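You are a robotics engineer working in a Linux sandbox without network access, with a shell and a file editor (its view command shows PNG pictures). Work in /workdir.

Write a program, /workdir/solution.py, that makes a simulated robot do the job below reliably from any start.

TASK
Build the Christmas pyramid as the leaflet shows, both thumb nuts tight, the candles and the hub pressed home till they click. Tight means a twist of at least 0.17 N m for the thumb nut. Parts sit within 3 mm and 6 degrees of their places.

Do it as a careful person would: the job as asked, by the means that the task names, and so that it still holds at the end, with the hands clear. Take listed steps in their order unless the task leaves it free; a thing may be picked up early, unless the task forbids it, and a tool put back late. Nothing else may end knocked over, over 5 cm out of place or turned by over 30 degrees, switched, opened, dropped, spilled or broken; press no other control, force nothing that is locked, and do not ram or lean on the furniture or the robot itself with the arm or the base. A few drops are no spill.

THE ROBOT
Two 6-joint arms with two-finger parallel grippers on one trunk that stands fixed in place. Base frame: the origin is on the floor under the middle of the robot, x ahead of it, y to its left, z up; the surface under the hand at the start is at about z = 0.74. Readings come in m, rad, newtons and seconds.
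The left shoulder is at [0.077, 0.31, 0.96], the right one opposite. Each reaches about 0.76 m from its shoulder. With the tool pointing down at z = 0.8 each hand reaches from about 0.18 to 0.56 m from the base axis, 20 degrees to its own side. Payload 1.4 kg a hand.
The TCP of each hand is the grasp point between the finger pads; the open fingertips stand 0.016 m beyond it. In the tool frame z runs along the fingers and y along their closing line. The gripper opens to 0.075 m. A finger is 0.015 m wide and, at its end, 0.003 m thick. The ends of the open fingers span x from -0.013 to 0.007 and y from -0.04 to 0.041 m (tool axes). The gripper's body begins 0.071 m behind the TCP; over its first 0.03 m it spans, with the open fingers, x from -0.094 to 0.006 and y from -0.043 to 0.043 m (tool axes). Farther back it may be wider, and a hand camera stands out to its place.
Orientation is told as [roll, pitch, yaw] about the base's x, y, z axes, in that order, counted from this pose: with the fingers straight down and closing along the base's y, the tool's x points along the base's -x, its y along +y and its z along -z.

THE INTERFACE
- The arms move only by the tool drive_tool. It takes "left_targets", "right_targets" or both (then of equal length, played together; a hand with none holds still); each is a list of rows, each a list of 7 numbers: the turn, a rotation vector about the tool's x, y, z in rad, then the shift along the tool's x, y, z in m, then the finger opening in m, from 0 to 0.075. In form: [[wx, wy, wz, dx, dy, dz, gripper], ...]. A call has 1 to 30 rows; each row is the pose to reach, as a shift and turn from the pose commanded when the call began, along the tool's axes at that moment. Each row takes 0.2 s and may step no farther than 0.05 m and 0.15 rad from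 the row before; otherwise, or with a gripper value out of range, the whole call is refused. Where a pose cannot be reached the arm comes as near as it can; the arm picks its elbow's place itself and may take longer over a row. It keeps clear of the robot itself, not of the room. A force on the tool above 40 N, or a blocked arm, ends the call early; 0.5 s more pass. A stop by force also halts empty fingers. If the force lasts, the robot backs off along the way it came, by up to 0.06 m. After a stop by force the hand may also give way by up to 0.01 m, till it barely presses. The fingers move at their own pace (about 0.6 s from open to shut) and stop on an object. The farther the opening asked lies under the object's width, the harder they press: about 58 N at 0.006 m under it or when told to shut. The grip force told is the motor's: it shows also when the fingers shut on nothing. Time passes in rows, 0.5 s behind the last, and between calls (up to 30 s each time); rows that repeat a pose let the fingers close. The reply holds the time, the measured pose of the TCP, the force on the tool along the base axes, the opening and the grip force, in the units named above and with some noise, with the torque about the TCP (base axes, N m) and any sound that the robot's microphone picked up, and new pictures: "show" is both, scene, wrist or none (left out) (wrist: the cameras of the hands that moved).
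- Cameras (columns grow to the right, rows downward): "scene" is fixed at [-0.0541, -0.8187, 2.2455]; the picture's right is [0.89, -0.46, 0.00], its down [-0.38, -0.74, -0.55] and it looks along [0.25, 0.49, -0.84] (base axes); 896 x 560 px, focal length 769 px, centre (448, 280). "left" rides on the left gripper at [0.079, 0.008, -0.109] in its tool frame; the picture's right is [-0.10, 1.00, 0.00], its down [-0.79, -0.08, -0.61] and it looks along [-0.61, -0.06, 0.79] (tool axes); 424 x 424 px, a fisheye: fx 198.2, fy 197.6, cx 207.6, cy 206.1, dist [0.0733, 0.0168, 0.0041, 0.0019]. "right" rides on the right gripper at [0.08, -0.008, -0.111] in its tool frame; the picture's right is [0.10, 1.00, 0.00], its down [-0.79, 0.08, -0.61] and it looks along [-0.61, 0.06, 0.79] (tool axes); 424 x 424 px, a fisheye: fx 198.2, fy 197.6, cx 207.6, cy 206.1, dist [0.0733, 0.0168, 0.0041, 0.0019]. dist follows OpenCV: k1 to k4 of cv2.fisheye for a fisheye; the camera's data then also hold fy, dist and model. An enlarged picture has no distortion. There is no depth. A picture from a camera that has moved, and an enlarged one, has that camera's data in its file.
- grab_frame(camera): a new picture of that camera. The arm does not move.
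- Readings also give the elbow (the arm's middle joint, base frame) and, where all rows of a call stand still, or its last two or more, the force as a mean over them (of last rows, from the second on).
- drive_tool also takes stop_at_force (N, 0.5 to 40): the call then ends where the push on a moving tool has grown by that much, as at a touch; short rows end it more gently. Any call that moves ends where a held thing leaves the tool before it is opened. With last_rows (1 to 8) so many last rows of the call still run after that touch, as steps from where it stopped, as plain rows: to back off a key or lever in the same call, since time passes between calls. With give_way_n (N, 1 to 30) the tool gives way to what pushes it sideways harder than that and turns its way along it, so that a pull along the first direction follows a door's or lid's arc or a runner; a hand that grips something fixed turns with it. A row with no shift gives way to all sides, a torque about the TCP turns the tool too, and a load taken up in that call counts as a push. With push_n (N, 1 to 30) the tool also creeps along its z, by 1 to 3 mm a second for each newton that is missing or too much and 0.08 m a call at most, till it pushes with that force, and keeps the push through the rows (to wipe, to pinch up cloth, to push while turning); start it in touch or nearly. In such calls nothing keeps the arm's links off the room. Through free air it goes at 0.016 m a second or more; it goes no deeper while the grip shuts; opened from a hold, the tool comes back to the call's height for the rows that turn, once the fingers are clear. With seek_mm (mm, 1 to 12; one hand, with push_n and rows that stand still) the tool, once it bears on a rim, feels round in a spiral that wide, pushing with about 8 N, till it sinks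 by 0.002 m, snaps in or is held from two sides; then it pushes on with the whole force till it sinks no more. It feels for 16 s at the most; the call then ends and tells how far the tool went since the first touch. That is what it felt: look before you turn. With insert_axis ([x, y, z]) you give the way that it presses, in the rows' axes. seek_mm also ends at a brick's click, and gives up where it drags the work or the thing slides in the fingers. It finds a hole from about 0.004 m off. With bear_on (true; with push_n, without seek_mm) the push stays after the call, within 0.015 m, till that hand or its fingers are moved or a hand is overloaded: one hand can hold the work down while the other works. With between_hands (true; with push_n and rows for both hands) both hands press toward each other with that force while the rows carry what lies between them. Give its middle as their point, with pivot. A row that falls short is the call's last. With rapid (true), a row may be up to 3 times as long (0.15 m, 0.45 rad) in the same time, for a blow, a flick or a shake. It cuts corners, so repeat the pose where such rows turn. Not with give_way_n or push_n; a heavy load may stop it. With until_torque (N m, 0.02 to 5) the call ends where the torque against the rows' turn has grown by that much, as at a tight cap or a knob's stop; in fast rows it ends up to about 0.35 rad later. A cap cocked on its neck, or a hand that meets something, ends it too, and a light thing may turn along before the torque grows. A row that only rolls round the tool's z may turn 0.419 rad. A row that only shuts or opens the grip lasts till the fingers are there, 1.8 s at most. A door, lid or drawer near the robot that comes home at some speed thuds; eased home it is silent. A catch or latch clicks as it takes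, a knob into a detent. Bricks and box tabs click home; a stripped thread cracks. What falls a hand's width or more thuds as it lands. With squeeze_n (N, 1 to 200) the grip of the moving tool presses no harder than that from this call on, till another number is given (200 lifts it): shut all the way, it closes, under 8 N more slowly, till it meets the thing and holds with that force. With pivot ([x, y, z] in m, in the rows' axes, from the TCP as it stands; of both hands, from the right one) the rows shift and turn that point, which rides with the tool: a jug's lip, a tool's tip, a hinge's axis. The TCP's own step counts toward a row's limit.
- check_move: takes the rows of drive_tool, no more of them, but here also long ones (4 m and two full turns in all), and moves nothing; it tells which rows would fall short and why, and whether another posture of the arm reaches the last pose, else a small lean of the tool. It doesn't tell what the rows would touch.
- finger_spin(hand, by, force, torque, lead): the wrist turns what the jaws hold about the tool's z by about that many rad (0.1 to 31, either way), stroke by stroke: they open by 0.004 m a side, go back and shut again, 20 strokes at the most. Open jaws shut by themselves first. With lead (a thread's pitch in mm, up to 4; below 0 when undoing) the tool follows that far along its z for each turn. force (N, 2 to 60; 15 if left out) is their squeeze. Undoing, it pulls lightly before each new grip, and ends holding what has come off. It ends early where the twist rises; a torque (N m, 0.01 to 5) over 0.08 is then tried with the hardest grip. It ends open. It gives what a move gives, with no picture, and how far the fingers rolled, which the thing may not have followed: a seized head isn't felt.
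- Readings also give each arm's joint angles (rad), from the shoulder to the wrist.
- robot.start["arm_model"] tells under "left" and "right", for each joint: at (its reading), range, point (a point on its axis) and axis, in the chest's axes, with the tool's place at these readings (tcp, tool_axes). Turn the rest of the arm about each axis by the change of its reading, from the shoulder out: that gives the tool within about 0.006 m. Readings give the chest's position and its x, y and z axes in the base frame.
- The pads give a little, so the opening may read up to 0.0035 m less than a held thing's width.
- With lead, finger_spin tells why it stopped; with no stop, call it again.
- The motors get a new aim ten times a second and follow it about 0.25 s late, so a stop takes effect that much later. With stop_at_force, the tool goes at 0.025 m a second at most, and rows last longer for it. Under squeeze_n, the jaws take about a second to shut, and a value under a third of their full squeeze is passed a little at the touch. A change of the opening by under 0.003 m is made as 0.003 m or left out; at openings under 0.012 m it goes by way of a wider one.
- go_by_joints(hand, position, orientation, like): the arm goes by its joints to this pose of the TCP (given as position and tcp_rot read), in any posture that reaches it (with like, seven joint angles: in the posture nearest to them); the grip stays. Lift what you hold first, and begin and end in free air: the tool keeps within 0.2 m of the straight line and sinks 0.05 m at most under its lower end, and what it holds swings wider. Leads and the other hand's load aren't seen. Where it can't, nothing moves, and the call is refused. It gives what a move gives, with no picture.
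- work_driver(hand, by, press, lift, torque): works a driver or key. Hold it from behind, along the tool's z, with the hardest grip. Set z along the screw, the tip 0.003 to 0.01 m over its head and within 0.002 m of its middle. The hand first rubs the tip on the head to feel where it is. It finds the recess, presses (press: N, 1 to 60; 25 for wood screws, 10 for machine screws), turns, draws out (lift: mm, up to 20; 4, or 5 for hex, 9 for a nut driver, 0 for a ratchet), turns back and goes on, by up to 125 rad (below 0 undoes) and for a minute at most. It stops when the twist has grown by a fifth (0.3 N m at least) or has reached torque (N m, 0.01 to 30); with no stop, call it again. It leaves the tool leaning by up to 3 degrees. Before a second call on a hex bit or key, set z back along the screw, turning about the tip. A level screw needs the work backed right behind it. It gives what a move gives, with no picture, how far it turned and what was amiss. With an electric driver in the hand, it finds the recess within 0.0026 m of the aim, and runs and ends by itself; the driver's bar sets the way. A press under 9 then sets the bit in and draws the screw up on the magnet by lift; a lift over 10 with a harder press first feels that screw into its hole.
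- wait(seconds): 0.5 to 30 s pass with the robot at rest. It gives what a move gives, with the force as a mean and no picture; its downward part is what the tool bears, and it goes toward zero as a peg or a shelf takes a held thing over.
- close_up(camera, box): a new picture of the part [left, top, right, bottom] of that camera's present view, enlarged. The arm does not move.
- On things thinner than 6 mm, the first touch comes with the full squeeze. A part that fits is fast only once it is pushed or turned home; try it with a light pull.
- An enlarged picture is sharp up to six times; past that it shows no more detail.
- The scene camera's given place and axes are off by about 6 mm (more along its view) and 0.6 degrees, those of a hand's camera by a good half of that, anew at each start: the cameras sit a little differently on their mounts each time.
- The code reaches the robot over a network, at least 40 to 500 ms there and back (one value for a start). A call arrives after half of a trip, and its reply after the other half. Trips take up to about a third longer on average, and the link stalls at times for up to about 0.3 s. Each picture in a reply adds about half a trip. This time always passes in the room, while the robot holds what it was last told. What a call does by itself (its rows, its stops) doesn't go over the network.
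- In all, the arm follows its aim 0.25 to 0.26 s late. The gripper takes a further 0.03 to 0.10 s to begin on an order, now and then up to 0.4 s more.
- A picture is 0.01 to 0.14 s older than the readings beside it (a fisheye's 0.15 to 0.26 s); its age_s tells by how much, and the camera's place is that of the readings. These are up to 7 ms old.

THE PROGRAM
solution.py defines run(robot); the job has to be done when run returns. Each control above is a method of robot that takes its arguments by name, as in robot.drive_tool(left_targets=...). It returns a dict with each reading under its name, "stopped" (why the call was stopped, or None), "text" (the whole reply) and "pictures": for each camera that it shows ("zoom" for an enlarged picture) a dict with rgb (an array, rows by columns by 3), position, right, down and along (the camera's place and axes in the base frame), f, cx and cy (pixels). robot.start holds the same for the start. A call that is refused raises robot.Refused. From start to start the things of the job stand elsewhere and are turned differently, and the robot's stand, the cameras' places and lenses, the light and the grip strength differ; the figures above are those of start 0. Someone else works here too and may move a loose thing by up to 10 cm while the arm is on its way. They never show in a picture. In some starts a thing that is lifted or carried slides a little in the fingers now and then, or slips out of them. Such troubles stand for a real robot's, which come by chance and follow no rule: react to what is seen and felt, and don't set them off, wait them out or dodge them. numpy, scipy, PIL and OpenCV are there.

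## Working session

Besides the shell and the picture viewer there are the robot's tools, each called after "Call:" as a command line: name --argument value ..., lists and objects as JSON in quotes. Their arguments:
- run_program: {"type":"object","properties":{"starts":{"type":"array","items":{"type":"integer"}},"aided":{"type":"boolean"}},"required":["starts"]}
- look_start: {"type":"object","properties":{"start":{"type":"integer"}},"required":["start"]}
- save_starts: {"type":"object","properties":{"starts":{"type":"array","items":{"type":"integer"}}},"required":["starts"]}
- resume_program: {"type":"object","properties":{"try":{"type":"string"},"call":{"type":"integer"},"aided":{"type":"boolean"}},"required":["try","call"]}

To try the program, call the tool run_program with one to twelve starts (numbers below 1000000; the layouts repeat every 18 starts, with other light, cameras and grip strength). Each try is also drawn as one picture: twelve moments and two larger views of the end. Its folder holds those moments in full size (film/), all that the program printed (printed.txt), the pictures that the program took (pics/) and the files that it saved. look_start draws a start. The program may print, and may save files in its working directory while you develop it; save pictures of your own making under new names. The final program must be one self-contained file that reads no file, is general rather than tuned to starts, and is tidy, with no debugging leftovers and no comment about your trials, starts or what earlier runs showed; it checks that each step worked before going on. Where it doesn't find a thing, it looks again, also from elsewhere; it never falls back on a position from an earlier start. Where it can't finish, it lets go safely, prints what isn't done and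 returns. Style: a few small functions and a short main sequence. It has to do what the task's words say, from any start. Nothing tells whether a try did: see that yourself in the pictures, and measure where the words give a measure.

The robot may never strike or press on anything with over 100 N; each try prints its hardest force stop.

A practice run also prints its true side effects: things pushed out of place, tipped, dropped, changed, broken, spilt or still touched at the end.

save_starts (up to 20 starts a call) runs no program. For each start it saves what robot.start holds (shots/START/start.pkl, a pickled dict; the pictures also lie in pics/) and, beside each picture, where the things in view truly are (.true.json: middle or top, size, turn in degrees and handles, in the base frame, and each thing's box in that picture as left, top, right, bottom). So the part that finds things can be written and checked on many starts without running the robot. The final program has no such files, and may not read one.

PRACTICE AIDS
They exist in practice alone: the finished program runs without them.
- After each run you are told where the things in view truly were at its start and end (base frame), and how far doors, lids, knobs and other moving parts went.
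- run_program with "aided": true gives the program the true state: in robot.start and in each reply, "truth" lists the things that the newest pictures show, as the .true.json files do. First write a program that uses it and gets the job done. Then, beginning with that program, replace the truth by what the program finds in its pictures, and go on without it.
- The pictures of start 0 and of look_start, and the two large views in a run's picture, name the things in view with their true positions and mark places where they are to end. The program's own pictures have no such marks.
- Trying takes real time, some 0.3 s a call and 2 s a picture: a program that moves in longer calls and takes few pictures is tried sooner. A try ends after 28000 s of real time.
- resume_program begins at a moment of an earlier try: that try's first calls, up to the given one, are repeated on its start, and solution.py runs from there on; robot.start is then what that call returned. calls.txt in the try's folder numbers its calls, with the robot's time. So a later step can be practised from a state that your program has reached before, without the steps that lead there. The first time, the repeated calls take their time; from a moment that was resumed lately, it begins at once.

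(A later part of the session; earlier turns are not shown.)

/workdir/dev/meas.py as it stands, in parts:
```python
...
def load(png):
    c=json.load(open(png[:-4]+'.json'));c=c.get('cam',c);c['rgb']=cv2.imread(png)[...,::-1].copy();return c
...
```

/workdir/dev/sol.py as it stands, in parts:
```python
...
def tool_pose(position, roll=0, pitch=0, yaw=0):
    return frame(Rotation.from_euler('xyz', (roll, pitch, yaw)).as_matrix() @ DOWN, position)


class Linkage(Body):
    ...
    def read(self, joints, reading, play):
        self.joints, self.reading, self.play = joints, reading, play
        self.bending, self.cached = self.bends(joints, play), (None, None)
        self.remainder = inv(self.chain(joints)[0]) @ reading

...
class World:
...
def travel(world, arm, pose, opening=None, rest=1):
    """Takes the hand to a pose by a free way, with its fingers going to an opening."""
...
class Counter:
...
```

```bash
cd /workdir/dev; cat devtools.py build.py x4.py x7.py xo.py refit.py pshapes.py
```

```text
# ======== dev tools
import pickle,time,json
np.set_printoptions(precision=2,suppress=True,linewidth=170)
KIND={'pyramid base':'base','turntable':'turntable','column':'column','battery candle':'candle','cross bar':'bar','thumb nut':'nut','vane hub':'hub','vane':'vane'}
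def dev_truth(s):
    T={}
    for c in['scene','left','right']:
        for t in json.load(open(f'/workdir/shots/{s%18}/pics/000_{c}.true.json'))['things']: T[(t['name'],tuple(t['centre']))]=t
    return list(T.values())
def dev_poses(s):
    T=dev_truth(s);out=[]
    for t in T:
        if t['tilt']==0 and t['name'] in KIND:
            k=KIND[t['name']];R=rotation(Z*radians(t['yaw']+30*(k=='turntable')+90*(k=='base')));P=frame(R,t['centre']-R@SHAPES[k].middle)
            if k=='vane': P[2,3]=.756
            out.append((k,P))
    col=sorted([t for t in T if t['name']=='column'],key=lambda t:t['centre'][0]);R=rotation(Z*radians(col[0]['yaw']+90))
    out.append(('board',frame(R,np.r_[col[0]['centre'][:2],.74]-R@[.042,-.06,0])))
    V=[t for t in T if t['name']=='vane'];yaws=[t['yaw'] for t in V];y=max(yaws,key=yaws.count);R=rotation(Z*radians(y+90))
    P=np.array([t['centre'] for t in V if t['yaw']==y])@R;out.append(('board',frame(R,R@np.array([P[:,0].max()-.030,P[:,1].min()+.051,.74]))))
    return out
def dev_draw(view,solids,shown=None,z=1):
    im=cv2.resize(view.rgb,None,fx=z,fy=z,interpolation=cv2.INTER_CUBIC).copy()
    for sh,p in (solids if shown is None else shown):
        for u in Outline(view,sh,p,solids).pixels: cv2.circle(im,tuple(int(v) for v in np.round(((u+.5)*z-.5)*16)),13,(0,0,255),-1,cv2.LINE_AA,4)
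    return im[...,::-1]
def dev_fmt(p):
    t=twist_of(p);return '(%.1f %.1f %.1f mm | %.1f %.1f %.1f deg)'%(*t[3:]*1000,*degrees(t[:3]))
DEV=dict(t=0,n=0,fits=[],f=None,call=0)
def dev_log(*a):
    if DEV['f'] is None: DEV['f']=open('dev.log','w')
    print('%.0f'%DEV['t'],*a,file=DEV['f'],flush=True)
def dev_call(arm,poses,options,r):
    DEV['t']=r['t'];P=tool_pose(r[arm.name+'_position'],*r[arm.name+'_tcp_rot'])
    extra=[l for l in r['text'].split('\n') if not l.startswith(('t:','left_','right_','chest','left joints','right joints'))]
    DEV.get('quiet') or dev_log('  drive',arm.name[0],len(poses),{k:(np.round(v,2).tolist()) for k,v in options.items()} or '','at',P[:3,3]*1000,'aim-at',(poses[-1]-P)[:3,3]*1000,'F',r[arm.name+'_force'],'w %.1f'%(r[arm.name+'_gripper_width']*1000),r[arm.name+'_gripper_force'],*(['OTHER',np.array(r[o+'_position'])*1000,r[o+'_force']] if DEV.get('both') and (o:='left' if arm.name=='right' else 'right') else []),r['stopped'] or '',*extra)
def dev_fit(w,f):
    if f.count:
        cam=f.outline.view.camera
        old=f.part.pose,cam.pose;w.belief.step(f.before,f.change);now=f.part.pose,cam.pose;w.belief.step(f.before,0*f.change)
        d=inv(inv(old[1])@old[0])@inv(now[1])@now[0]
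        DEV['fits'].append('%s %.2f/%d s%.1f d%.1f/%.1f'%(f.part.kind[:4],f.share,f.count,f.surprise,norm(d[:3,3])*1000,degrees(norm(rotvec(d)))))
def dev_views(w,view,parts,found):
    S=w.solids();DEV['n']+=1
    cv2.imwrite('v%03d.jpg'%DEV['n'],dev_draw(view,S,[p.solid for p in parts]),[1,88]);dev_log('see v%03d'%DEV['n'],' | '.join(DEV['fits']));DEV['fits']=[]
    with open('views.pkl','ab') as f:
        pickle.dump(dict(n=DEV['n'],png=cv2.imencode('.png',view.rgb)[1],focal=view.focal,centre=view.centre,bend=view.bend,white=view.white,cam=view.camera.pose,
            parts=[(p.kind,p.pose,p in found) for p in w.known()],hands=[(a.side,a.pose,[g.pose for g in a.fingers]) for a in w.arms]),f)
def dev_start(): return int(os.getcwd().split('start')[-1].split('_')[0])
def dev_seed(w,s):
    for k,P in dev_poses(s):
        p=[p for p in w.all(k) if not p.known][0];p.known=True
        p.put(P,spread((.02,.02,1) if k in('board','base') else (.7,.7,1),(1,1,.1 if k in('board','base') else .5)))
class Counter:
    def __init__(s,robot): s.robot=robot;s.start=robot.start;s.Refused=robot.Refused
    def __getattr__(s,k):
        if k.startswith('__'): raise AttributeError(k)
        f=getattr(s.robot,k)
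        def g(**a):
            r=f(**a);DEV['call']+=1
            if 'truth' in r and r['truth']: DEV['truth']=r['truth']
            return r
        return g
def dev_save(w,tag=''):
    import copy
    rb=w.robot;w.robot=w.left.robot=w.right.robot=None
    sh=[(p,p.shape) for p in w.parts]
    for p,_ in sh: p.shape=None
    def enc(o): return (type(o).__name__,id(o))
    import io
    class P(pickle.Pickler):
        def reducer_override(s,o):
            if isinstance(o,type) and globals().get(o.__name__) is o and o.__module__==__name__: return (eval,("__import__('builtins').DEVG[%r]"%o.__name__,))
            return NotImplemented
    P(open('w%04d.pkl'%DEV['call'],'wb')).dump((w,DEV['call'],DEV['n']))
    for p,s in sh: p.shape=s
    w.robot=w.left.robot=w.right.robot=rb;dev_log('SAVED call',DEV['call'],tag)
def dev_load(path,robot):
    import builtins;builtins.DEVG=globals()
    w,DEV['call'],DEV['n']=pickle.load(open(path,'rb'))
    for p in w.parts: p.shape=SHAPES[p.kind]
    w.robot=w.left.robot=w.right.robot=robot;w.left.twin,w.right.twin=w.right,w.left;w.left.clicked=w.right.clicked=False;return w
import glob,sys,re
src=''.join(open(f).read() for f in sorted(glob.glob('/workdir/dev/p[0-9][0-9]_*.py')))
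if 'final' in sys.argv:
    src=''.join(l for l in src.splitlines(True) if not l.rstrip().endswith('#DEV'))
else:
    src+=open('/workdir/dev/devtools.py').read()
    for a in sys.argv[1:]: src+='\n'+open(f'/workdir/dev/{a}').read()
open('/workdir/dev/sol.py','w').write(src)
SURVEY=[((.36,.25,.99),0,-20,0),((.33,.25,.98),0,0,-60),((.38,.08,.99),0,-25,-35),((.50,.22,.98),15,-30,-20),((.36,.3,.98),-10,-5,45)]
def survey(w,arm):
    s=arm.side
    for k,(p,r,pi_,y) in enumerate(SURVEY):
        travel(w,arm,tool_pose(np.array(p)*(1,s,1),radians(r*s),radians(pi_),radians(y*s)),.075 if k==0 else .02)
        w.see(w.shoot(arm),w.known()[:3]+arm.fingers+w.known()[3:])
        if k<2: w.see(w.shoot(arm,np.vstack([apply(f.pose,[[0,0,.016],[0,0,-.02]]) for f in arm.fingers])),arm.fingers)
    park(w,arm)
def make_steps(w):
    base,tt,hub=w.base,w.all('turntable')[0],w.all('hub')[0];at=lambda *p: shift(np.array(p)*MM)
    return [Step(w,'turntable',base,[at(0,0,18)],10),Step(w,'candle',base,[at(y,0,18.5) for y in(62,-62)],10.2,True),
      Step(w,'column',base,[at(0,x,58.6) for x in(62,-62)],108.4),Step(w,'bar',base,[at(0,0,106.6)@turn(Z*pi/2)],22.4,spindle=tt),
      Step(w,'nut',base,[at(0,x,117.6) for x in(62,-62)],6.4),Step(w,'hub',tt,[at(0,0,122)],12,True),
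      Step(w,'vane',hub,[turn(Z*k*pi/3)@at(19,0,17.2) for k in range(6)],11)]
def run(robot): pass
exec(open('/workdir/dev/x4.py').read().split('def run')[0])
def do(w,step,part):
    arm,grasp=plan_pick(w,part,step);pick(w,arm,part,grasp);put(w,arm,step)
def run(robot):
    w=dev_load('/workdir/runs/026_start3/w0304.pkl',Counter(robot));arm=w.right;nut=max(w.all('nut'),key=lambda p:p.middle[1])
    S={s.kind:s for s in make_steps(w)}
    for p in w.parts:
        if p.fitted and p is not w.base:
            seat=min(S[p.kind].seats,key=lambda s:norm(s[:3,3]-p.local[:3,3]));z=p.local[2,3]
            yaw=0 if p.kind=='bar' and p.local[0,0]>0 else np.arctan2(p.local[1,0],p.local[0,0])
            if p.kind=='bar': yaw=round(yaw/pi)*pi
            p.put(shift([*seat[:2,3],z])@turn(Z*yaw),spread((.3,.3,3),.3),p.parent)
    w.base.unsettle(1.5)
    screw_on(w,nut);dev_save(w,'nut2')
    do(w,S['hub'],w.all('hub')[0]);dev_save(w,'hub')
    for v in w.all('vane'): do(w,S['vane'],v);dev_save(w,'vane')
exec(open('/workdir/dev/x4.py').read().split('def run')[0])
def offline(s):
    class R: pass
    r=R();r.start=pickle.load(open(f'/workdir/shots/{s}/start.pkl','rb'));w=World(r);dev_seed(w,s);return w
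def base_step(w):
    return Step(w,'base',Body(w.belief,np.eye(4),np.zeros(6)),[clear_spot(w)],0)
"""python3 refit.py kinds(comma) rundirs... : refits numeric literals of the shape functions on logged views"""
import sys,ast,copy
import sol
from sol import *
kinds=sys.argv[1].split(',');src=open('/workdir/dev/p03_parts.py').read();tree=ast.parse(src)
funcs={f.name[:-6]:f for f in tree.body if isinstance(f,ast.FunctionDef)}
def consts(f): return [n for n in ast.walk(f) if isinstance(n,ast.Constant) and type(n.value) in(int,float)]
class Fast(Shape):
    def cover(s,*a): pass
def build(k,fast=True):
    g=dict(sol.__dict__)
    if fast: g['Shape']=Fast
    exec(compile(ast.Module([funcs[k]],[]),'x','exec'),g);s=g[k+'_shape']()
    return np.vstack(s.edges)[:,:3] if fast else s.done()
SEATS=dict(turntable=[(0,0,18)],candle=[(0,62,18.5),(0,-62,18.5)],column=[(62,0,58.6),(-62,0,58.6)],bar=[(0,0,106.6)])
TIE=dict(turntable=((2,2,99),(.2,.2,.1)),candle=((.7,.7,99),(.15,.15,.1)),column=((.4,.4,99),(.3,.3,.1)),bar=((.2,.2,.4),(.3,.3,.1)))
par=[]
for k in kinds:
    p0=build(k)
    for n in consts(funcs[k]):
        v=n.value
        if v==0 or (k,abs(v)) in eval(os.environ.get('FIX','[]')): continue
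        n.value=v+1e-4
        try:
            p=build(k);ok=p.shape==p0.shape and 1e-9<np.abs(p-p0).max()<3e-7
        except Exception: ok=False
        n.value=v
        if ok: par.append((k,n,v))
def views():
    for d in sys.argv[2:]:
        f=open(d+'/views.pkl','rb')
        while 1:
            try: v=pickle.load(f)
            except EOFError: break
            if v['bend'] is None: yield v
V=list(views());print(len(V),'views',len(par),'params')
HAND={s:(palm_shape(s).done(),) for s in(-1,1)};FING=[finger_shape(s).done() for s in(-1,1)]
class Cam: pass
for it in range(4):
    shapes=dict(SHAPES);D={}
    for k in kinds:
        shapes[k]=build(k,False);p0=build(k);D[k]=np.zeros((len(p0),3,len(par)))
        for j,(kk,n,v) in enumerate(par):
            if kk==k:
                n.value+=1e-4;p=build(k);n.value-=1e-4
                if p.shape==p0.shape: D[k][...,j]=(p-p0)/1e-4
    H=np.eye(len(par))/.7**2;g=np.array([(v-n.value)/.7**2 for _,n,v in par]);rms={k:[] for k in kinds}
    for v in V:
        view=View(dict(rgb=cv2.imdecode(v['png'],1),f=v['focal'][0],fy=v['focal'][1],cx=v['centre'][0]+.5,cy=v['centre'][1]+.5),Cam(),v['white']);view.camera.pose=v['cam']
        P=v['parts'];use=[i for i,(k,p,f) in enumerate(P) if f and k in kinds]
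        if not use: continue
        for inner in range(2):
            solids=[(shapes[k],p) for k,p,_ in P]+[x for s,p,f in v['hands'] for x in[(HAND[s][0],p),*zip(FING,f)]]
            n=6*len(use);A=np.zeros((n+len(par),)*2);b=np.zeros(n+len(par))
            for u,i in enumerate(use):
                k,p,_=P[i];sl=slice(6*u,6*u+6);A[sl,sl]+=np.diag(spread(3,5)**-2.)
                o=Outline(view,shapes[k],p,solids)
                if len(o.rows)>10:
                    place,st=o.edges(5);m=st*np.exp(-.5*(place/np.maximum(1.3,.25e-3*o.scale[:,None]))**2);tot=m.sum(1);off=(m*place).sum(1)/(tot+1e-9)
                    wt=tot/(tot+.03)/((.4**2+(.06e-3*o.scale)**2)*max(1,len(off)/60))
                    J=np.zeros((len(off),len(b)));J[:,sl]=o.rows;J[:,n:]=np.einsum('ni,nij->nj',o.rows[:,3:],D[k][o.index])
                    A+=J.T*wt@J;b+=J.T@(wt*off)
                    if inner: rms[k].append(np.average(tot/(tot+.06)))
                hosts=[j for j,h in enumerate(use) if P[h][0]=='base']
                if hosts and k in SEATS:
                    Bp=P[use[hosts[0]]][1]
                    for s in SEATS[k]:
                        r=inv(Bp@shift(np.array(s)*MM))@p
                        if norm(r[:3,3])<.004 and not any(norm(p[:3,3]-hp[:3,3])<.1 and abs((inv(hp)@p)[1,3])<.001 and abs(norm((f[0]-f[1])[:3,3])-dict(turntable=.005,candle=.011,column=.019,bar=.023)[k])<.003 for _,hp,f in v['hands']):
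                            sym=max(SYMMETRIES[k],key=lambda S:np.trace(r@S));L=np.zeros((6,len(b)));ad=adjoint(inv(Bp@shift(np.array(s)*MM)))
                            L[:,sl]=ad@adjoint(p);L[:,6*hosts[0]:6*hosts[0]+6]=-ad@adjoint(Bp);W=np.diag(spread(*map(np.array,TIE[k]))**-2.)
                            A+=L.T@W@L;b-=L.T@W@twist_of(r@sym)
            x=np.linalg.solve(A[:n,:n],b[:n])
            for u,i in enumerate(use): P[i]=(P[i][0],P[i][1]@frame(rotation(x[6*u:6*u+3]),x[6*u+3:6*u+6]),True)
        K=A[n:,:n]@inv(A[:n,:n]);H+=A[n:,n:]-K@A[:n,n:];g+=b[n:]-K@b[:n]
    d=np.linalg.solve(H,g);sd=np.sqrt(np.diag(inv(H)))
    for (k,n,v),x in zip(par,d): n.value+=float(x)
    print(it,{k:(len(r),round(float(np.mean(r)),3)) for k,r in rms.items() if r},np.abs(d).max())
lines=src.split('\n')
for (k,n,v),s in sorted(zip(par,sd),key=lambda t:(t[0][1].lineno,-t[0][1].col_offset)):
    l=lines[n.lineno-1];lines[n.lineno-1]=l[:n.end_col_offset]+'>%.2f%s'%(n.value,'?' if s>.15 else '')+l[n.end_col_offset:]
for k in kinds: print('\n'.join(lines[funcs[k].lineno-1:funcs[k].end_lineno]))
def make_shapes(D,only=None):
    from types import SimpleNamespace
    d=SimpleNamespace(**D);S={}
    def base():
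        s=Shape().lathe([(d.b_r,0),(d.b_r,d.b_h-d.b_ch),(d.b_r-d.b_ch,d.b_h)],BEECH,sides=48)
        s.lathe([(d.be_r0,d.b_h),(d.be_r1,d.be_h)],GOLD).hole(circle(d.be_in,d.be_h,sides=16),Z,GOLD)
        for k in(-1,1):
            s.lathe([(d.rod_r,d.b_h),(d.rod_r,d.rod_h-1.2),(d.rod_r-1.2,d.rod_h)],STEEL,(k*d.rod,0),24)
            s.lathe([(d.cup_r0,d.b_h),(d.cup_r1,d.cup_h)],GOLD,(0,k*d.cup)).hole(circle(d.cup_in,d.cup_h,(0,k*d.cup),24),Z,GOLD)
        return s
    def turntable():
        s=Shape().lathe([(d.t_sr-1,0),(d.t_sr,1),(d.t_sr,d.t_h-1),(d.t_sr-1,d.t_h)],STEEL,sides=24).lathe([(d.t_r,d.t_z0),(d.t_r,d.t_z1)],SNOW,sides=48)
        for at in circle(d.tree,sides=3):
            s.lathe([(d.tr_r0,d.tr_z0),(d.tr_r0*.45,d.tr_z1),(d.tr_r1,d.tr_z1),(d.tr_r1*.4,d.tr_z2),(d.tr_r2,d.tr_z2),(.3,d.tr_h)],FIR,at,20)
        return s
    def column():
        h=[(d.c_r,0),(d.c_r,d.c_z0),(d.c_r1,d.c_z1),(d.c_r2,d.c_z2),(d.c_r3,d.c_z3)]
        return Shape().lathe(h+[(d.c_r4,d.c_h/2)]+[(r,d.c_h-z) for r,z in h[::-1]],RED).hole(circle(d.c_in,d.c_h,sides=16),Z,RED).hole(circle(d.c_in,0,sides=16),-Z,RED)
    def candle():
        return Shape().lathe([(d.k_r,0),(d.k_r,d.k_h)],WAX).lathe([(1.5,d.k_h),(d.k_fr,d.k_fz),(.4,d.k_top)],FLAME,sides=16)
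    def bar():
        o=circle(d.x_c,sides=32)[:,:2];o=np.vstack([o[np.arange(8*k,8*k+9)%32]+np.array(sg)*[d.x_l-d.x_c,d.x_w-d.x_c] for k,sg in enumerate([(1,1),(-1,1),(-1,-1),(1,-1)])])
        s=Shape().loft([np.c_[o,np.full(len(o),z)] for z in(-d.x_h/2,d.x_h/2)],WALNUT)
        for x in(-1,0,1):
            for k in(-1,1): s.hole(circle(d.x_in,k*d.x_h/2,(x*d.x_hole,0),16),k*Z,WALNUT)
        return s
    def nut():
        return Shape(1).lathe([(d.n_r0,0),(d.n_r0,d.n_z0),(d.n_r,d.n_z1),(d.n_r,d.n_z2),(d.n_r3,d.n_h)],GOLD,creases=(0,4)).hole(circle(d.n_in,0,sides=16),-Z,GOLD)
    def hub():
        s=Shape(1).lathe([(d.h_r,0),(d.h_r,d.h_h-1),(d.h_r-1,d.h_h)],RED,sides=48).lathe([(d.h_kr,d.h_h),(d.h_kr,d.h_kz),(d.h_br,d.h_bz),(.5,d.h_top)],GOLD)
        for k in range(6): s.hole(apply(turn(Z*k*pi/3),rectangle(d.h_s-d.h_sw,d.h_s+d.h_sw,-d.h_sw,d.h_sw,d.h_h)),Z,RED)
        return s.hole(circle(3,0,sides=16),-Z,RED)
    def vane():
        s=Shape().loft([rectangle(d.v_x0,d.v_x1,-d.v_w,d.v_w,z) for z in(0,d.v_h)],BEECH)
        s.loft([rectangle(-w,w,-w,w,z) for w,z in[(d.v_p-.8,-d.v_pl),(d.v_p,1.2-d.v_pl),(d.v_p,0)]],BEECH)
        o=[(d.v_b0,-d.v_w0),(d.v_b1,-d.v_w1),(d.v_b2,-d.v_w2),(d.v_b2,d.v_w2),(d.v_b1,d.v_w1),(d.v_b0,d.v_w0)]
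        M=frame(rotation(X*radians(d.v_a)),Z*d.v_bz)
        return s.loft([apply(M,np.c_[o,np.full(6,z)]) for z in(-d.v_t,d.v_t)],PLY,DARK,creases=(0,1))
    def lboard(): return Shape(3).box(-d.l_x,d.l_x,-d.l_y,d.l_y,0,16,PINE)
    def rboard(): return Shape(3).box(-d.r_x,d.r_x,-d.r_y,d.r_y,0,16,PINE)
    def finger():
        return Shape().loft([rectangle(d.f_x5,d.f_x3,d.f_i2,d.f_t2,-52),rectangle(d.f_x4,d.f_x2,0,d.f_t1,d.f_z1),rectangle(d.f_x0,d.f_x1,0,d.f_t0,16)],BLACK)
    return {f.__name__:f().done() for f in(base,turntable,column,candle,bar,nut,hub,vane,lboard,rboard,finger) if only is None or f.__name__ in only}
```

View /workdir/start0/pics/000_scene.png

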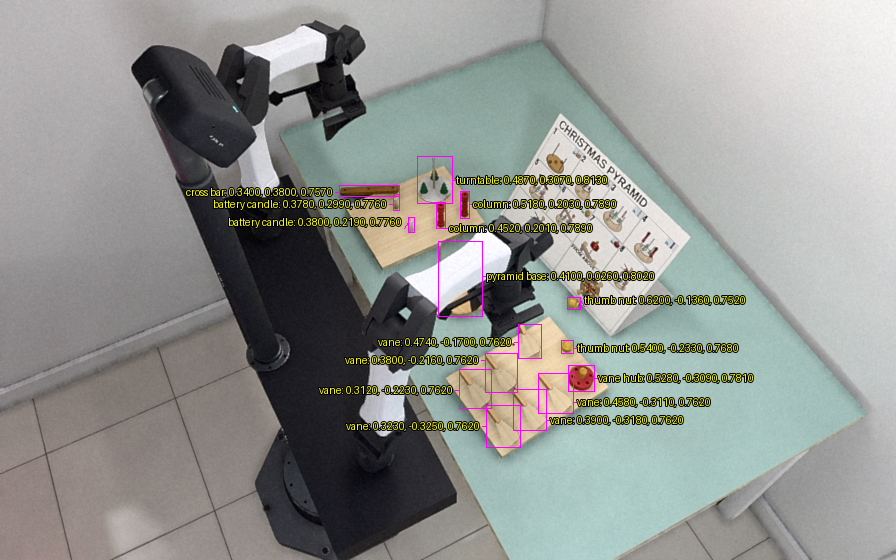

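```bash
cd /workdir; ls shots/3 shots/3/pics; python3 -c "
import json
print(json.load(open('shots/3/pics/000_scene.true.json'))['things'][:3])
"; ls runs | tail -20; du -sh runs; df -h /workdir | tail -1
```

```text
shots/3:
pics
start.pkl

shots/3/pics:
000_left.json
000_left.png
000_left.true.json
000_right.json
000_right.png
000_right.true.json
000_scene.json
000_scene.png
000_scene.true.json
[{'name': 'pyramid base', 'centre': [0.418, 0.012, 0.802], 'size': [0.155, 0.155, 0.124], 'yaw': -91.0, 'tilt': 0, 'foot_top_z': [0.74, 0.864], 'box': [379, 224, 486, 355]}, {'name': 'turntable', 'centre': [0.535, 0.305, 0.813], 'size': [0.087, 0.087, 0.134], 'yaw': -90.0, 'tilt': 0, 'foot_top_z': [0.746, 0.88], 'box': [474, 145, 517, 221]}, {'name': 'column', 'centre': [0.497, 0.2, 0.789], 'size': [0.02, 0.02, 0.086], 'yaw': -90.0, 'tilt': 0, 'foot_top_z': [0.746, 0.832], 'box': [474, 198, 488, 244]}]
011_start21
011_start28
012_start28
013_start10
014_start10
014_start3
015_start3
016_start3
017_start3
018_start3
019_start3
020_start3
021_start3
022_start3
023_start3
024_start3
025_start3
026_start3
027_start3
028_start3
876M	runs
/dev/vda        252G  2.4G   79G   3% /
```

```bash
cd /workdir; ls runs/014_start10 | head -30; cd runs/014_start10; python3 /workdir/mont.py /tmp/m.png 4 v001.jpg v003.jpg v005.jpg v006.jpg v008.jpg v010.jpg v012.jpg v013.jpg; head -30 dev.log | cut -c1-250; cat /workdir/mont.py; python3 -c "
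from PIL import Image
import glob
print([(f[-12:],Image.open(f).size) for f in sorted(glob.glob('v0[0-2]*.jpg'))])"
```

```text
calls.txt
dev.log
film
film.png
pics
printed.txt
solution.py
v001.jpg
v002.jpg
v003.jpg
v004.jpg
v005.jpg
v006.jpg
v007.jpg
v008.jpg
v009.jpg
v010.jpg
v011.jpg
v012.jpg
v013.jpg
v014.jpg
v015.jpg
v016.jpg
v017.jpg
v018.jpg
v019.jpg
v020.jpg
v021.jpg
v022.jpg
v023.jpg
1   drive r 1 {'pin': 1} at [ 347.  -188.4  962.1] aim-at [-0.1  0.2  0. ] F [-1.3, -0.9, 0.4] w 75.0 0.0 
1 travel right 0 [4. 4.]
4   drive r 12  at [ 260.9 -420.5  993.7] aim-at [-5.62 -1.04  1.68] F [2.1, -1.4, 0.9] w 75.0 0.1 
4      miss [-4.  1. -2.  0. -3. -7.] [-1. -1.  1.  1.  1. -1.] [-0.03  0.95 -0.19]
5   drive l 1 {'pin': 1} at [322.6  96.5 962.4] aim-at [-0.2 -0.2  0. ] F [0.2, 0.0, -1.0] w 75.0 0.0 
5 travel left 0 [4. 4.]
8   drive l 9  at [361.2 251.3 995.4] aim-at [1.76 2.52 2.21] F [2.9, -1.0, 1.4] w 75.0 0.0 
8      miss [  2.   8. -10.   3.   1.   1.] [-1. -1.  1. -1.  1. -1.] [-1.79  0.84 -0.37]
8 see v001 boar 0.86/121 s1.8 d9.5/3.0 | boar 0.73/32 s0.8 d3.6/0.2 | base 0.79/209 s1.4 d1.3/0.3 | fing 0.74/63 s2.7 d5.4/0.6 | fing 0.79/67 s1.4 d0.5/0.4 | turn 0.89/196 s1.3 d1.3/0.7 | bar 0.89/106 s1.3 d1.5/0.7 | hub 0.78/37 s2.1 d1.2/1.2 | colu 
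8 see v002 fing 0.71/51 s2.6 d0.7/0.4 | fing 0.84/50 s4.4 d0.4/0.5
8 travel left 0 [4. 4.]
12   drive l 14  at [331.7 248.4 978.1] aim-at [-0.21 -1.94 -0.74] F [-2.8, 1.5, -1.8] w 19.7 0.1 
12      miss [-1. -2.  3. -3.  2. -0.] [ 1.  1. -1.  1. -1. -1.] [-0.22 -0.73  0.2 ]
12 see v003 boar 0.86/110 s2.5 d4.5/0.3 | base 0.76/115 s0.7 d0.5/0.1 | fing 0.88/53 s2.1 d0.5/0.2 | fing 0.88/53 s3.4 d0.8/0.4 | turn 0.87/242 s1.5 d1.0/0.4 | bar 0.90/135 s1.6 d0.6/0.2 | colu 0.83/52 s0.8 d0.3/0.2 | colu 0.84/52 s2.0 d1.0/0.6 | can
12 see v004 fing 0.72/70 s4.2 d0.6/0.2 | fing 0.68/72 s4.4 d0.4/0.3
12 travel left 0 [4. 4.]
16   drive l 10  at [379.5  74.3 992.4] aim-at [ 5.19 -3.7  -0.05] F [-2.6, 2.4, -1.2] w 19.7 0.0 
16      miss [-1.  4. -5. -4. -1. -0.] [ 1.  1. -1. -1.  1.  1.] [-2.35  0.83 -0.1 ]
16 see v005 boar 0.87/58 s1.2 d2.8/0.3 | boar 0.84/85 s2.5 d1.8/0.5 | base 0.80/214 s1.2 d0.9/0.1 | fing 0.81/52 s1.9 d0.4/0.1 | fing 0.77/53 s1.9 d0.4/0.1 | turn 0.86/211 s1.1 d0.7/0.3 | hub 0.72/40 s1.9 d0.9/0.9 | colu 0.86/68 s1.9 d0.5/0.5 | colu 
16 travel left 0 [4. 4.]
19   drive l 10  at [505.5 217.2 984.5] aim-at [3.67 2.78 0.47] F [-5.3, 1.1, -1.7] w 19.7 0.2 
19      miss [ 0. -3.  2.  3.  2.  4.] [-1.  1. -1. -1.  1. -1.] [ 0.95 -0.22 -0.56]
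19 see v006 boar 0.93/62 s2.7 d3.7/0.3 | boar 0.68/24 s0.6 d0.6/0.2 | base 0.83/83 s1.0 d0.4/0.1 | fing 0.77/51 s1.8 d0.4/0.1 | fing 0.82/53 s1.9 d0.4/0.1 | turn 0.88/254 s0.8 d0.3/0.2 | hub 0.69/22 s0.9 d0.5/0.5 | colu 0.85/76 s1.0 d0.2/0.3 | colu 0
19 travel left 0 [4. 4.]
24   drive l 15  at [364.7 301.3 977.6] aim-at [-3.94 -1.31  1.18] F [3.9, -0.5, 0.4] w 19.7 0.2 
24      miss [ 1. -3.  6. -5.  2.  1.] [-1. -1.  1.  1. -1.  1.] [0.18 0.09 0.61]
24 see v007 boar 0.85/107 s2.0 d3.0/0.3 | base 0.81/148 s1.9 d0.8/0.1 | fing 0.90/48 s1.8 d0.4/0.1 | fing 0.91/51 s1.8 d0.4/0.1 | turn 0.86/204 s2.4 d0.9/0.2 | bar 0.86/125 s1.1 d0.5/0.5 | colu 0.85/50 s0.8 d0.2/0.1 | colu 0.84/49 s0.9 d0.3/0.1 | can
24 travel left 0 [4. 4.]
27   drive l 9  at [259.6 426.5 984.9] aim-at [-3.81 -1.03  2.06] F [4.1, 1.2, 1.8] w 19.7 0.1 
27      miss [ 5.  3. -6.  4. -2.  4.] [-1. -1.  1.  1.  1. -1.] [-1.34  1.21 -0.79]
import sys
from PIL import Image
out,cols=sys.argv[1],int(sys.argv[2]); fs=sys.argv[3:]
ims=[Image.open(f).convert('RGB') for f in fs]
w=max(i.width for i in ims);h=max(i.height for i in ims)
W=Image.new('RGB',(w*cols,h*((len(ims)+cols-1)//cols)))
for k,i in enumerate(ims): W.paste(i,((k%cols)*w,(k//cols)*h))
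W.save(out)
[('v001.jpg', (424, 424)), ('v002.jpg', (424, 424)), ('v003.jpg', (424, 424)), ('v004.jpg', (424, 424)), ('v005.jpg', (424, 424)), ('v006.jpg', (424, 424)), ('v007.jpg', (424, 424)), ('v008.jpg', (424, 424)), ('v009.jpg', (424, 424)), ('v010.jpg', (424, 424)), ('v011.jpg', (424, 424)), ('v012.jpg', (424, 424)), ('v013.jpg', (424, 424)), ('v014.jpg', (424, 424)), ('v015.jpg', (424, 424)), ('v016.jpg', (424, 424)), ('v017.jpg', (424, 424)), ('v018.jpg', (424, 424)), ('v019.jpg', (424, 424)), ('v020.jpg', (424, 424)), ('v021.jpg', (424, 424)), ('v022.jpg', (424, 424)), ('v023.jpg', (424, 424)), ('v024.jpg', (424, 424)), ('v025.jpg', (424, 424)), ('v026.jpg', (424, 424)), ('v027.jpg', (424, 424)), ('v028.jpg', (424, 424)), ('v029.jpg', (424, 424))]
```

View /tmp/m.png

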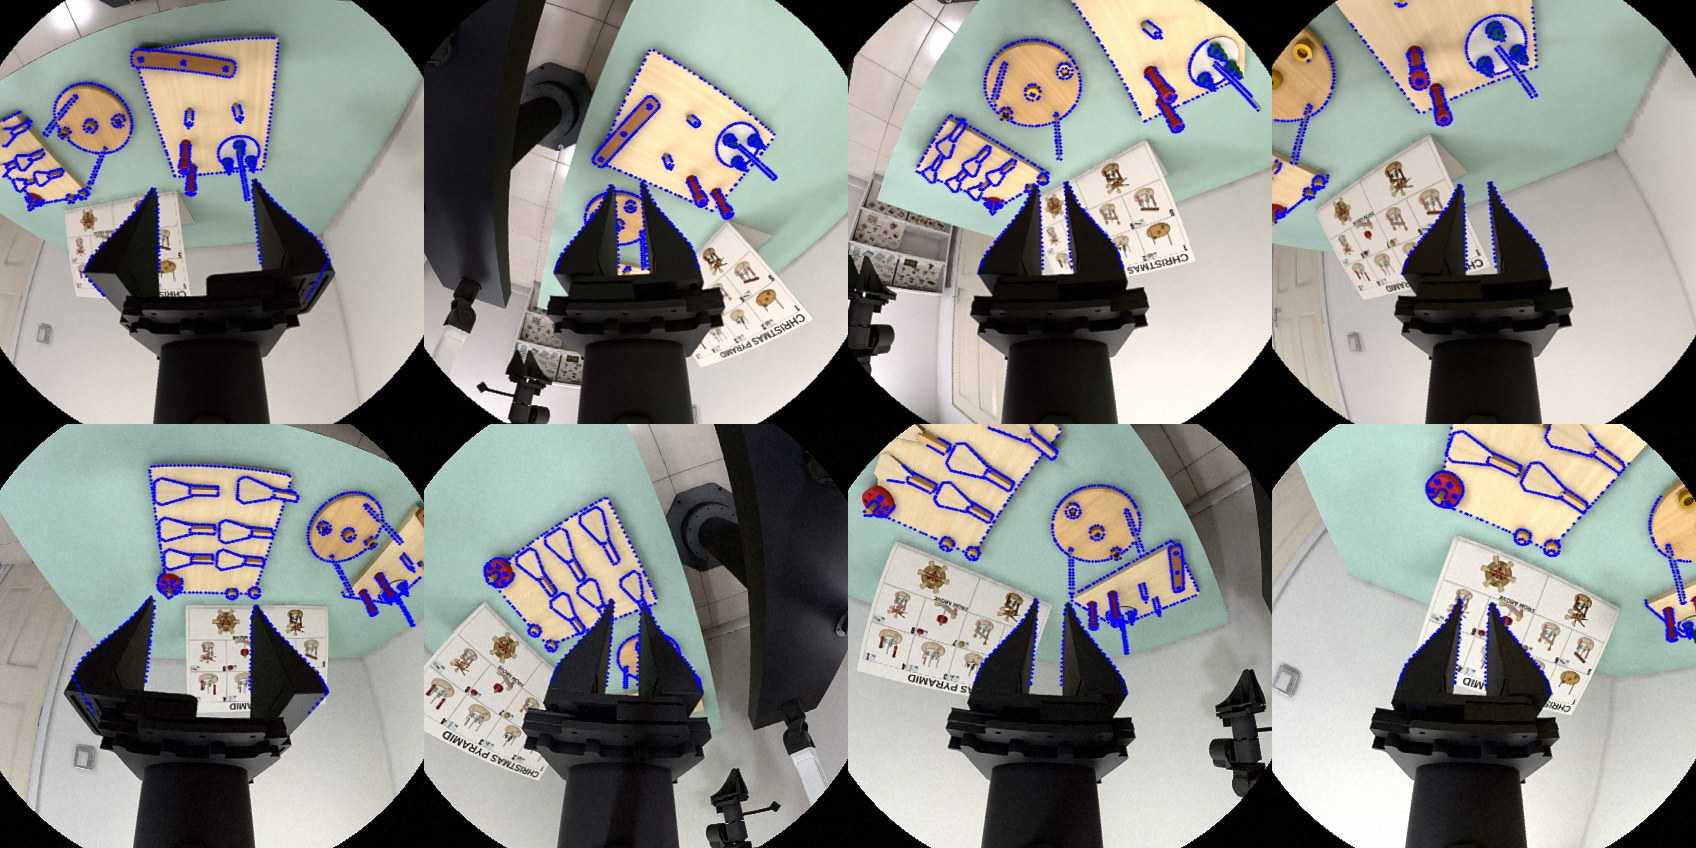

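```bash
cd /workdir/dev; cat > x9.py <<'EOF'
exec(open('/workdir/dev/x4.py').read().split('def run')[0])
def run(robot):
    w=World(Counter(robot));arm=w.right
    travel(w,arm,tool_pose((.36,-.25,.99),0,radians(-20),0),.02)
    out=[robot.grab_frame(camera='right')['pictures']['right']]
    for box in ([2,2,212,212],[212,2,422,212],[20,30,170,180],[137,2,287,152],[254,30,404,180],[2,2,143,143],[72,2,352,282]):
        p=robot.close_up(camera='right',box=box)['pictures']['zoom'];out.append(p)
        print(box,{k:np.round(v,3).tolist() for k,v in p.items() if k not in('rgb','model')},p['rgb'].shape)
    print({k:v for k,v in out[0].items() if k!='rgb'})
    pickle.dump(out,open('z.pkl','wb'))
    for k,p in enumerate(out): cv2.imwrite(f'z{k}.png',p['rgb'][...,::-1])
EOF
export PYTHONPATH=$PYTHONPATH:/workdir/dev; python3 build.py x9.py && cp sol.py ../solution.py
```

```text
(no output)
```

Call:
run_program --starts '[13]'

```text
start 13: the program ran to its end; ended at 5 s after 10 calls; force stops 0; side effects: none; picture: runs/029_start13/film.png
truly, at the start (base frame, m): pyramid base middle [0.436, -0.073, 0.802], turned -82.0 degrees; turntable middle [0.463, 0.201, 0.813], turned -89.0 degrees; column middle [0.427, 0.095, 0.789], turned -89.0 degrees; column middle [0.493, 0.096, 0.789], turned -89.0 degrees; cross bar middle [0.315, 0.253, 0.761], turned -178.0 degrees; vane middle [0.232, -0.234, 0.751], turned -100.0 degrees; vane middle [0.269, -0.35, 0.754], turned -4.0 degrees; vane middle [0.367, -0.27, 0.762], turned -90.0 degrees; vane middle [0.367, -0.372, 0.762], turned -90.0 degrees; vane middle [0.435, -0.27, 0.762], turned -90.0 degrees; vane middle [0.435, -0.372, 0.762], turned -90.0 degrees; thumb nut middle [0.488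, -0.153, 0.752], turned -1.0 degrees; battery candle middle [0.353, 0.194, 0.776], turned -89.0 degrees; thumb nut middle [0.508, -0.307, 0.768], turned -90.0 degrees; battery candle middle [0.354, 0.114, 0.776], turned -89.0 degrees; vane hub middle [0.519, -0.417, 0.781], turned 70.0 degrees
truly, at the end (base frame, m): pyramid base middle [0.436, -0.073, 0.802], turned -82.0 degrees; turntable middle [0.463, 0.201, 0.813], turned -89.0 degrees; column middle [0.427, 0.095, 0.789], turned -89.0 degrees; column middle [0.493, 0.096, 0.789], turned -89.0 degrees; cross bar middle [0.315, 0.253, 0.761], turned -178.0 degrees; vane middle [0.232, -0.234, 0.751], turned -100.0 degrees; vane middle [0.269, -0.35, 0.754], turned -4.0 degrees; vane middle [0.367, -0.27, 0.762], turned -90.0 degrees; vane middle [0.367, -0.372, 0.762], turned -90.0 degrees; vane middle [0.435, -0.27, 0.762], turned -90.0 degrees; vane middle [0.435, -0.372, 0.762], turned -90.0 degrees; thumb nut middle [0.488, -0.153, 0.752], turned -1.0 degrees; battery candle middle [0.353, 0.194, 0.776], turned -89.0 degrees; thumb nut middle [0.508, -0.307, 0.768], turned -90.0 degrees; battery candle middle [0.354, 0.114, 0.776], turned -89.0 degrees; vane hub middle [0.519, -0.417, 0.781], turned 70.0 degrees
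[2, 2, 212, 212] {'position': [0.247, -0.258, 1.071], 'right': [-0.084, 0.996, -0.032], 'down': [0.507, 0.071, 0.859], 'along': [0.858, 0.056, -0.511], 'f': 194.0, 'cx': 415.9, 'cy': 415.9, 'age_s': 0.199} (424, 424, 3)
[212, 2, 422, 212] {'position': [0.247, -0.258, 1.071], 'right': [-0.084, 0.996, -0.032], 'down': [0.507, 0.071, 0.859], 'along': [0.858, 0.056, -0.51], 'f': 193.9, 'cx': 8.0, 'cy': 415.6, 'age_s': 0.19} (424, 424, 3)
[20, 30, 170, 180] {'position': [0.247, -0.258, 1.071], 'right': [-0.084, 0.996, -0.032], 'down': [0.507, 0.071, 0.859], 'along': [0.858, 0.056, -0.51], 'f': 210.9, 'cx': 452.0, 'cy': 452.0, 'age_s': 0.191} (424, 424, 3)
[137, 2, 287, 152] {'position': [0.247, -0.258, 1.071], 'right': [-0.084, 0.996, -0.032], 'down': [0.506, 0.071, 0.859], 'along': [0.858, 0.056, -0.51], 'f': 353.2, 'cx': 199.6, 'cy': 522.5, 'age_s': 0.191} (424, 424, 3)
[254, 30, 404, 180] {'position': [0.247, -0.258, 1.071], 'right': [-0.084, 0.996, -0.032], 'down': [0.506, 0.071, 0.859], 'along': [0.858, 0.056, -0.51], 'f': 210.9, 'cx': -28.5, 'cy': 452.1, 'age_s': 0.192} (424, 424, 3)
[2, 2, 143, 143] {'position': [0.247, -0.258, 1.071], 'right': [-0.084, 0.996, -0.032], 'down': [0.506, 0.071, 0.859], 'along': [0.858, 0.056, -0.51], 'f': 234.6, 'cx': 502.9, 'cy': 502.9, 'age_s': 0.183} (424, 424, 3)
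[72, 2, 352, 282] {'position': [0.247, -0.258, 1.071], 'right': [-0.084, 0.996, -0.032], 'down': [0.506, 0.071, 0.859], 'along': [0.858, 0.056, -0.51], 'f': 186.5, 'cx': 202.8, 'cy': 325.2, 'age_s': 0.178} (424, 424, 3)
{'position': array([ 0.25, -0.26,  1.07]), 'right': array([-0.08,  1.  , -0.03]), 'down': array([0.51, 0.07, 0.86]), 'along': array([ 0.86,  0.06, -0.51]), 'f': 198.2, 'cx': 207.6, 'cy': 206.1, 'fy': 197.6, 'dist': array([0.07, 0.02, 0.  , 0.  ]), 'model': 'fisheye', 'age_s': 0.188}
```

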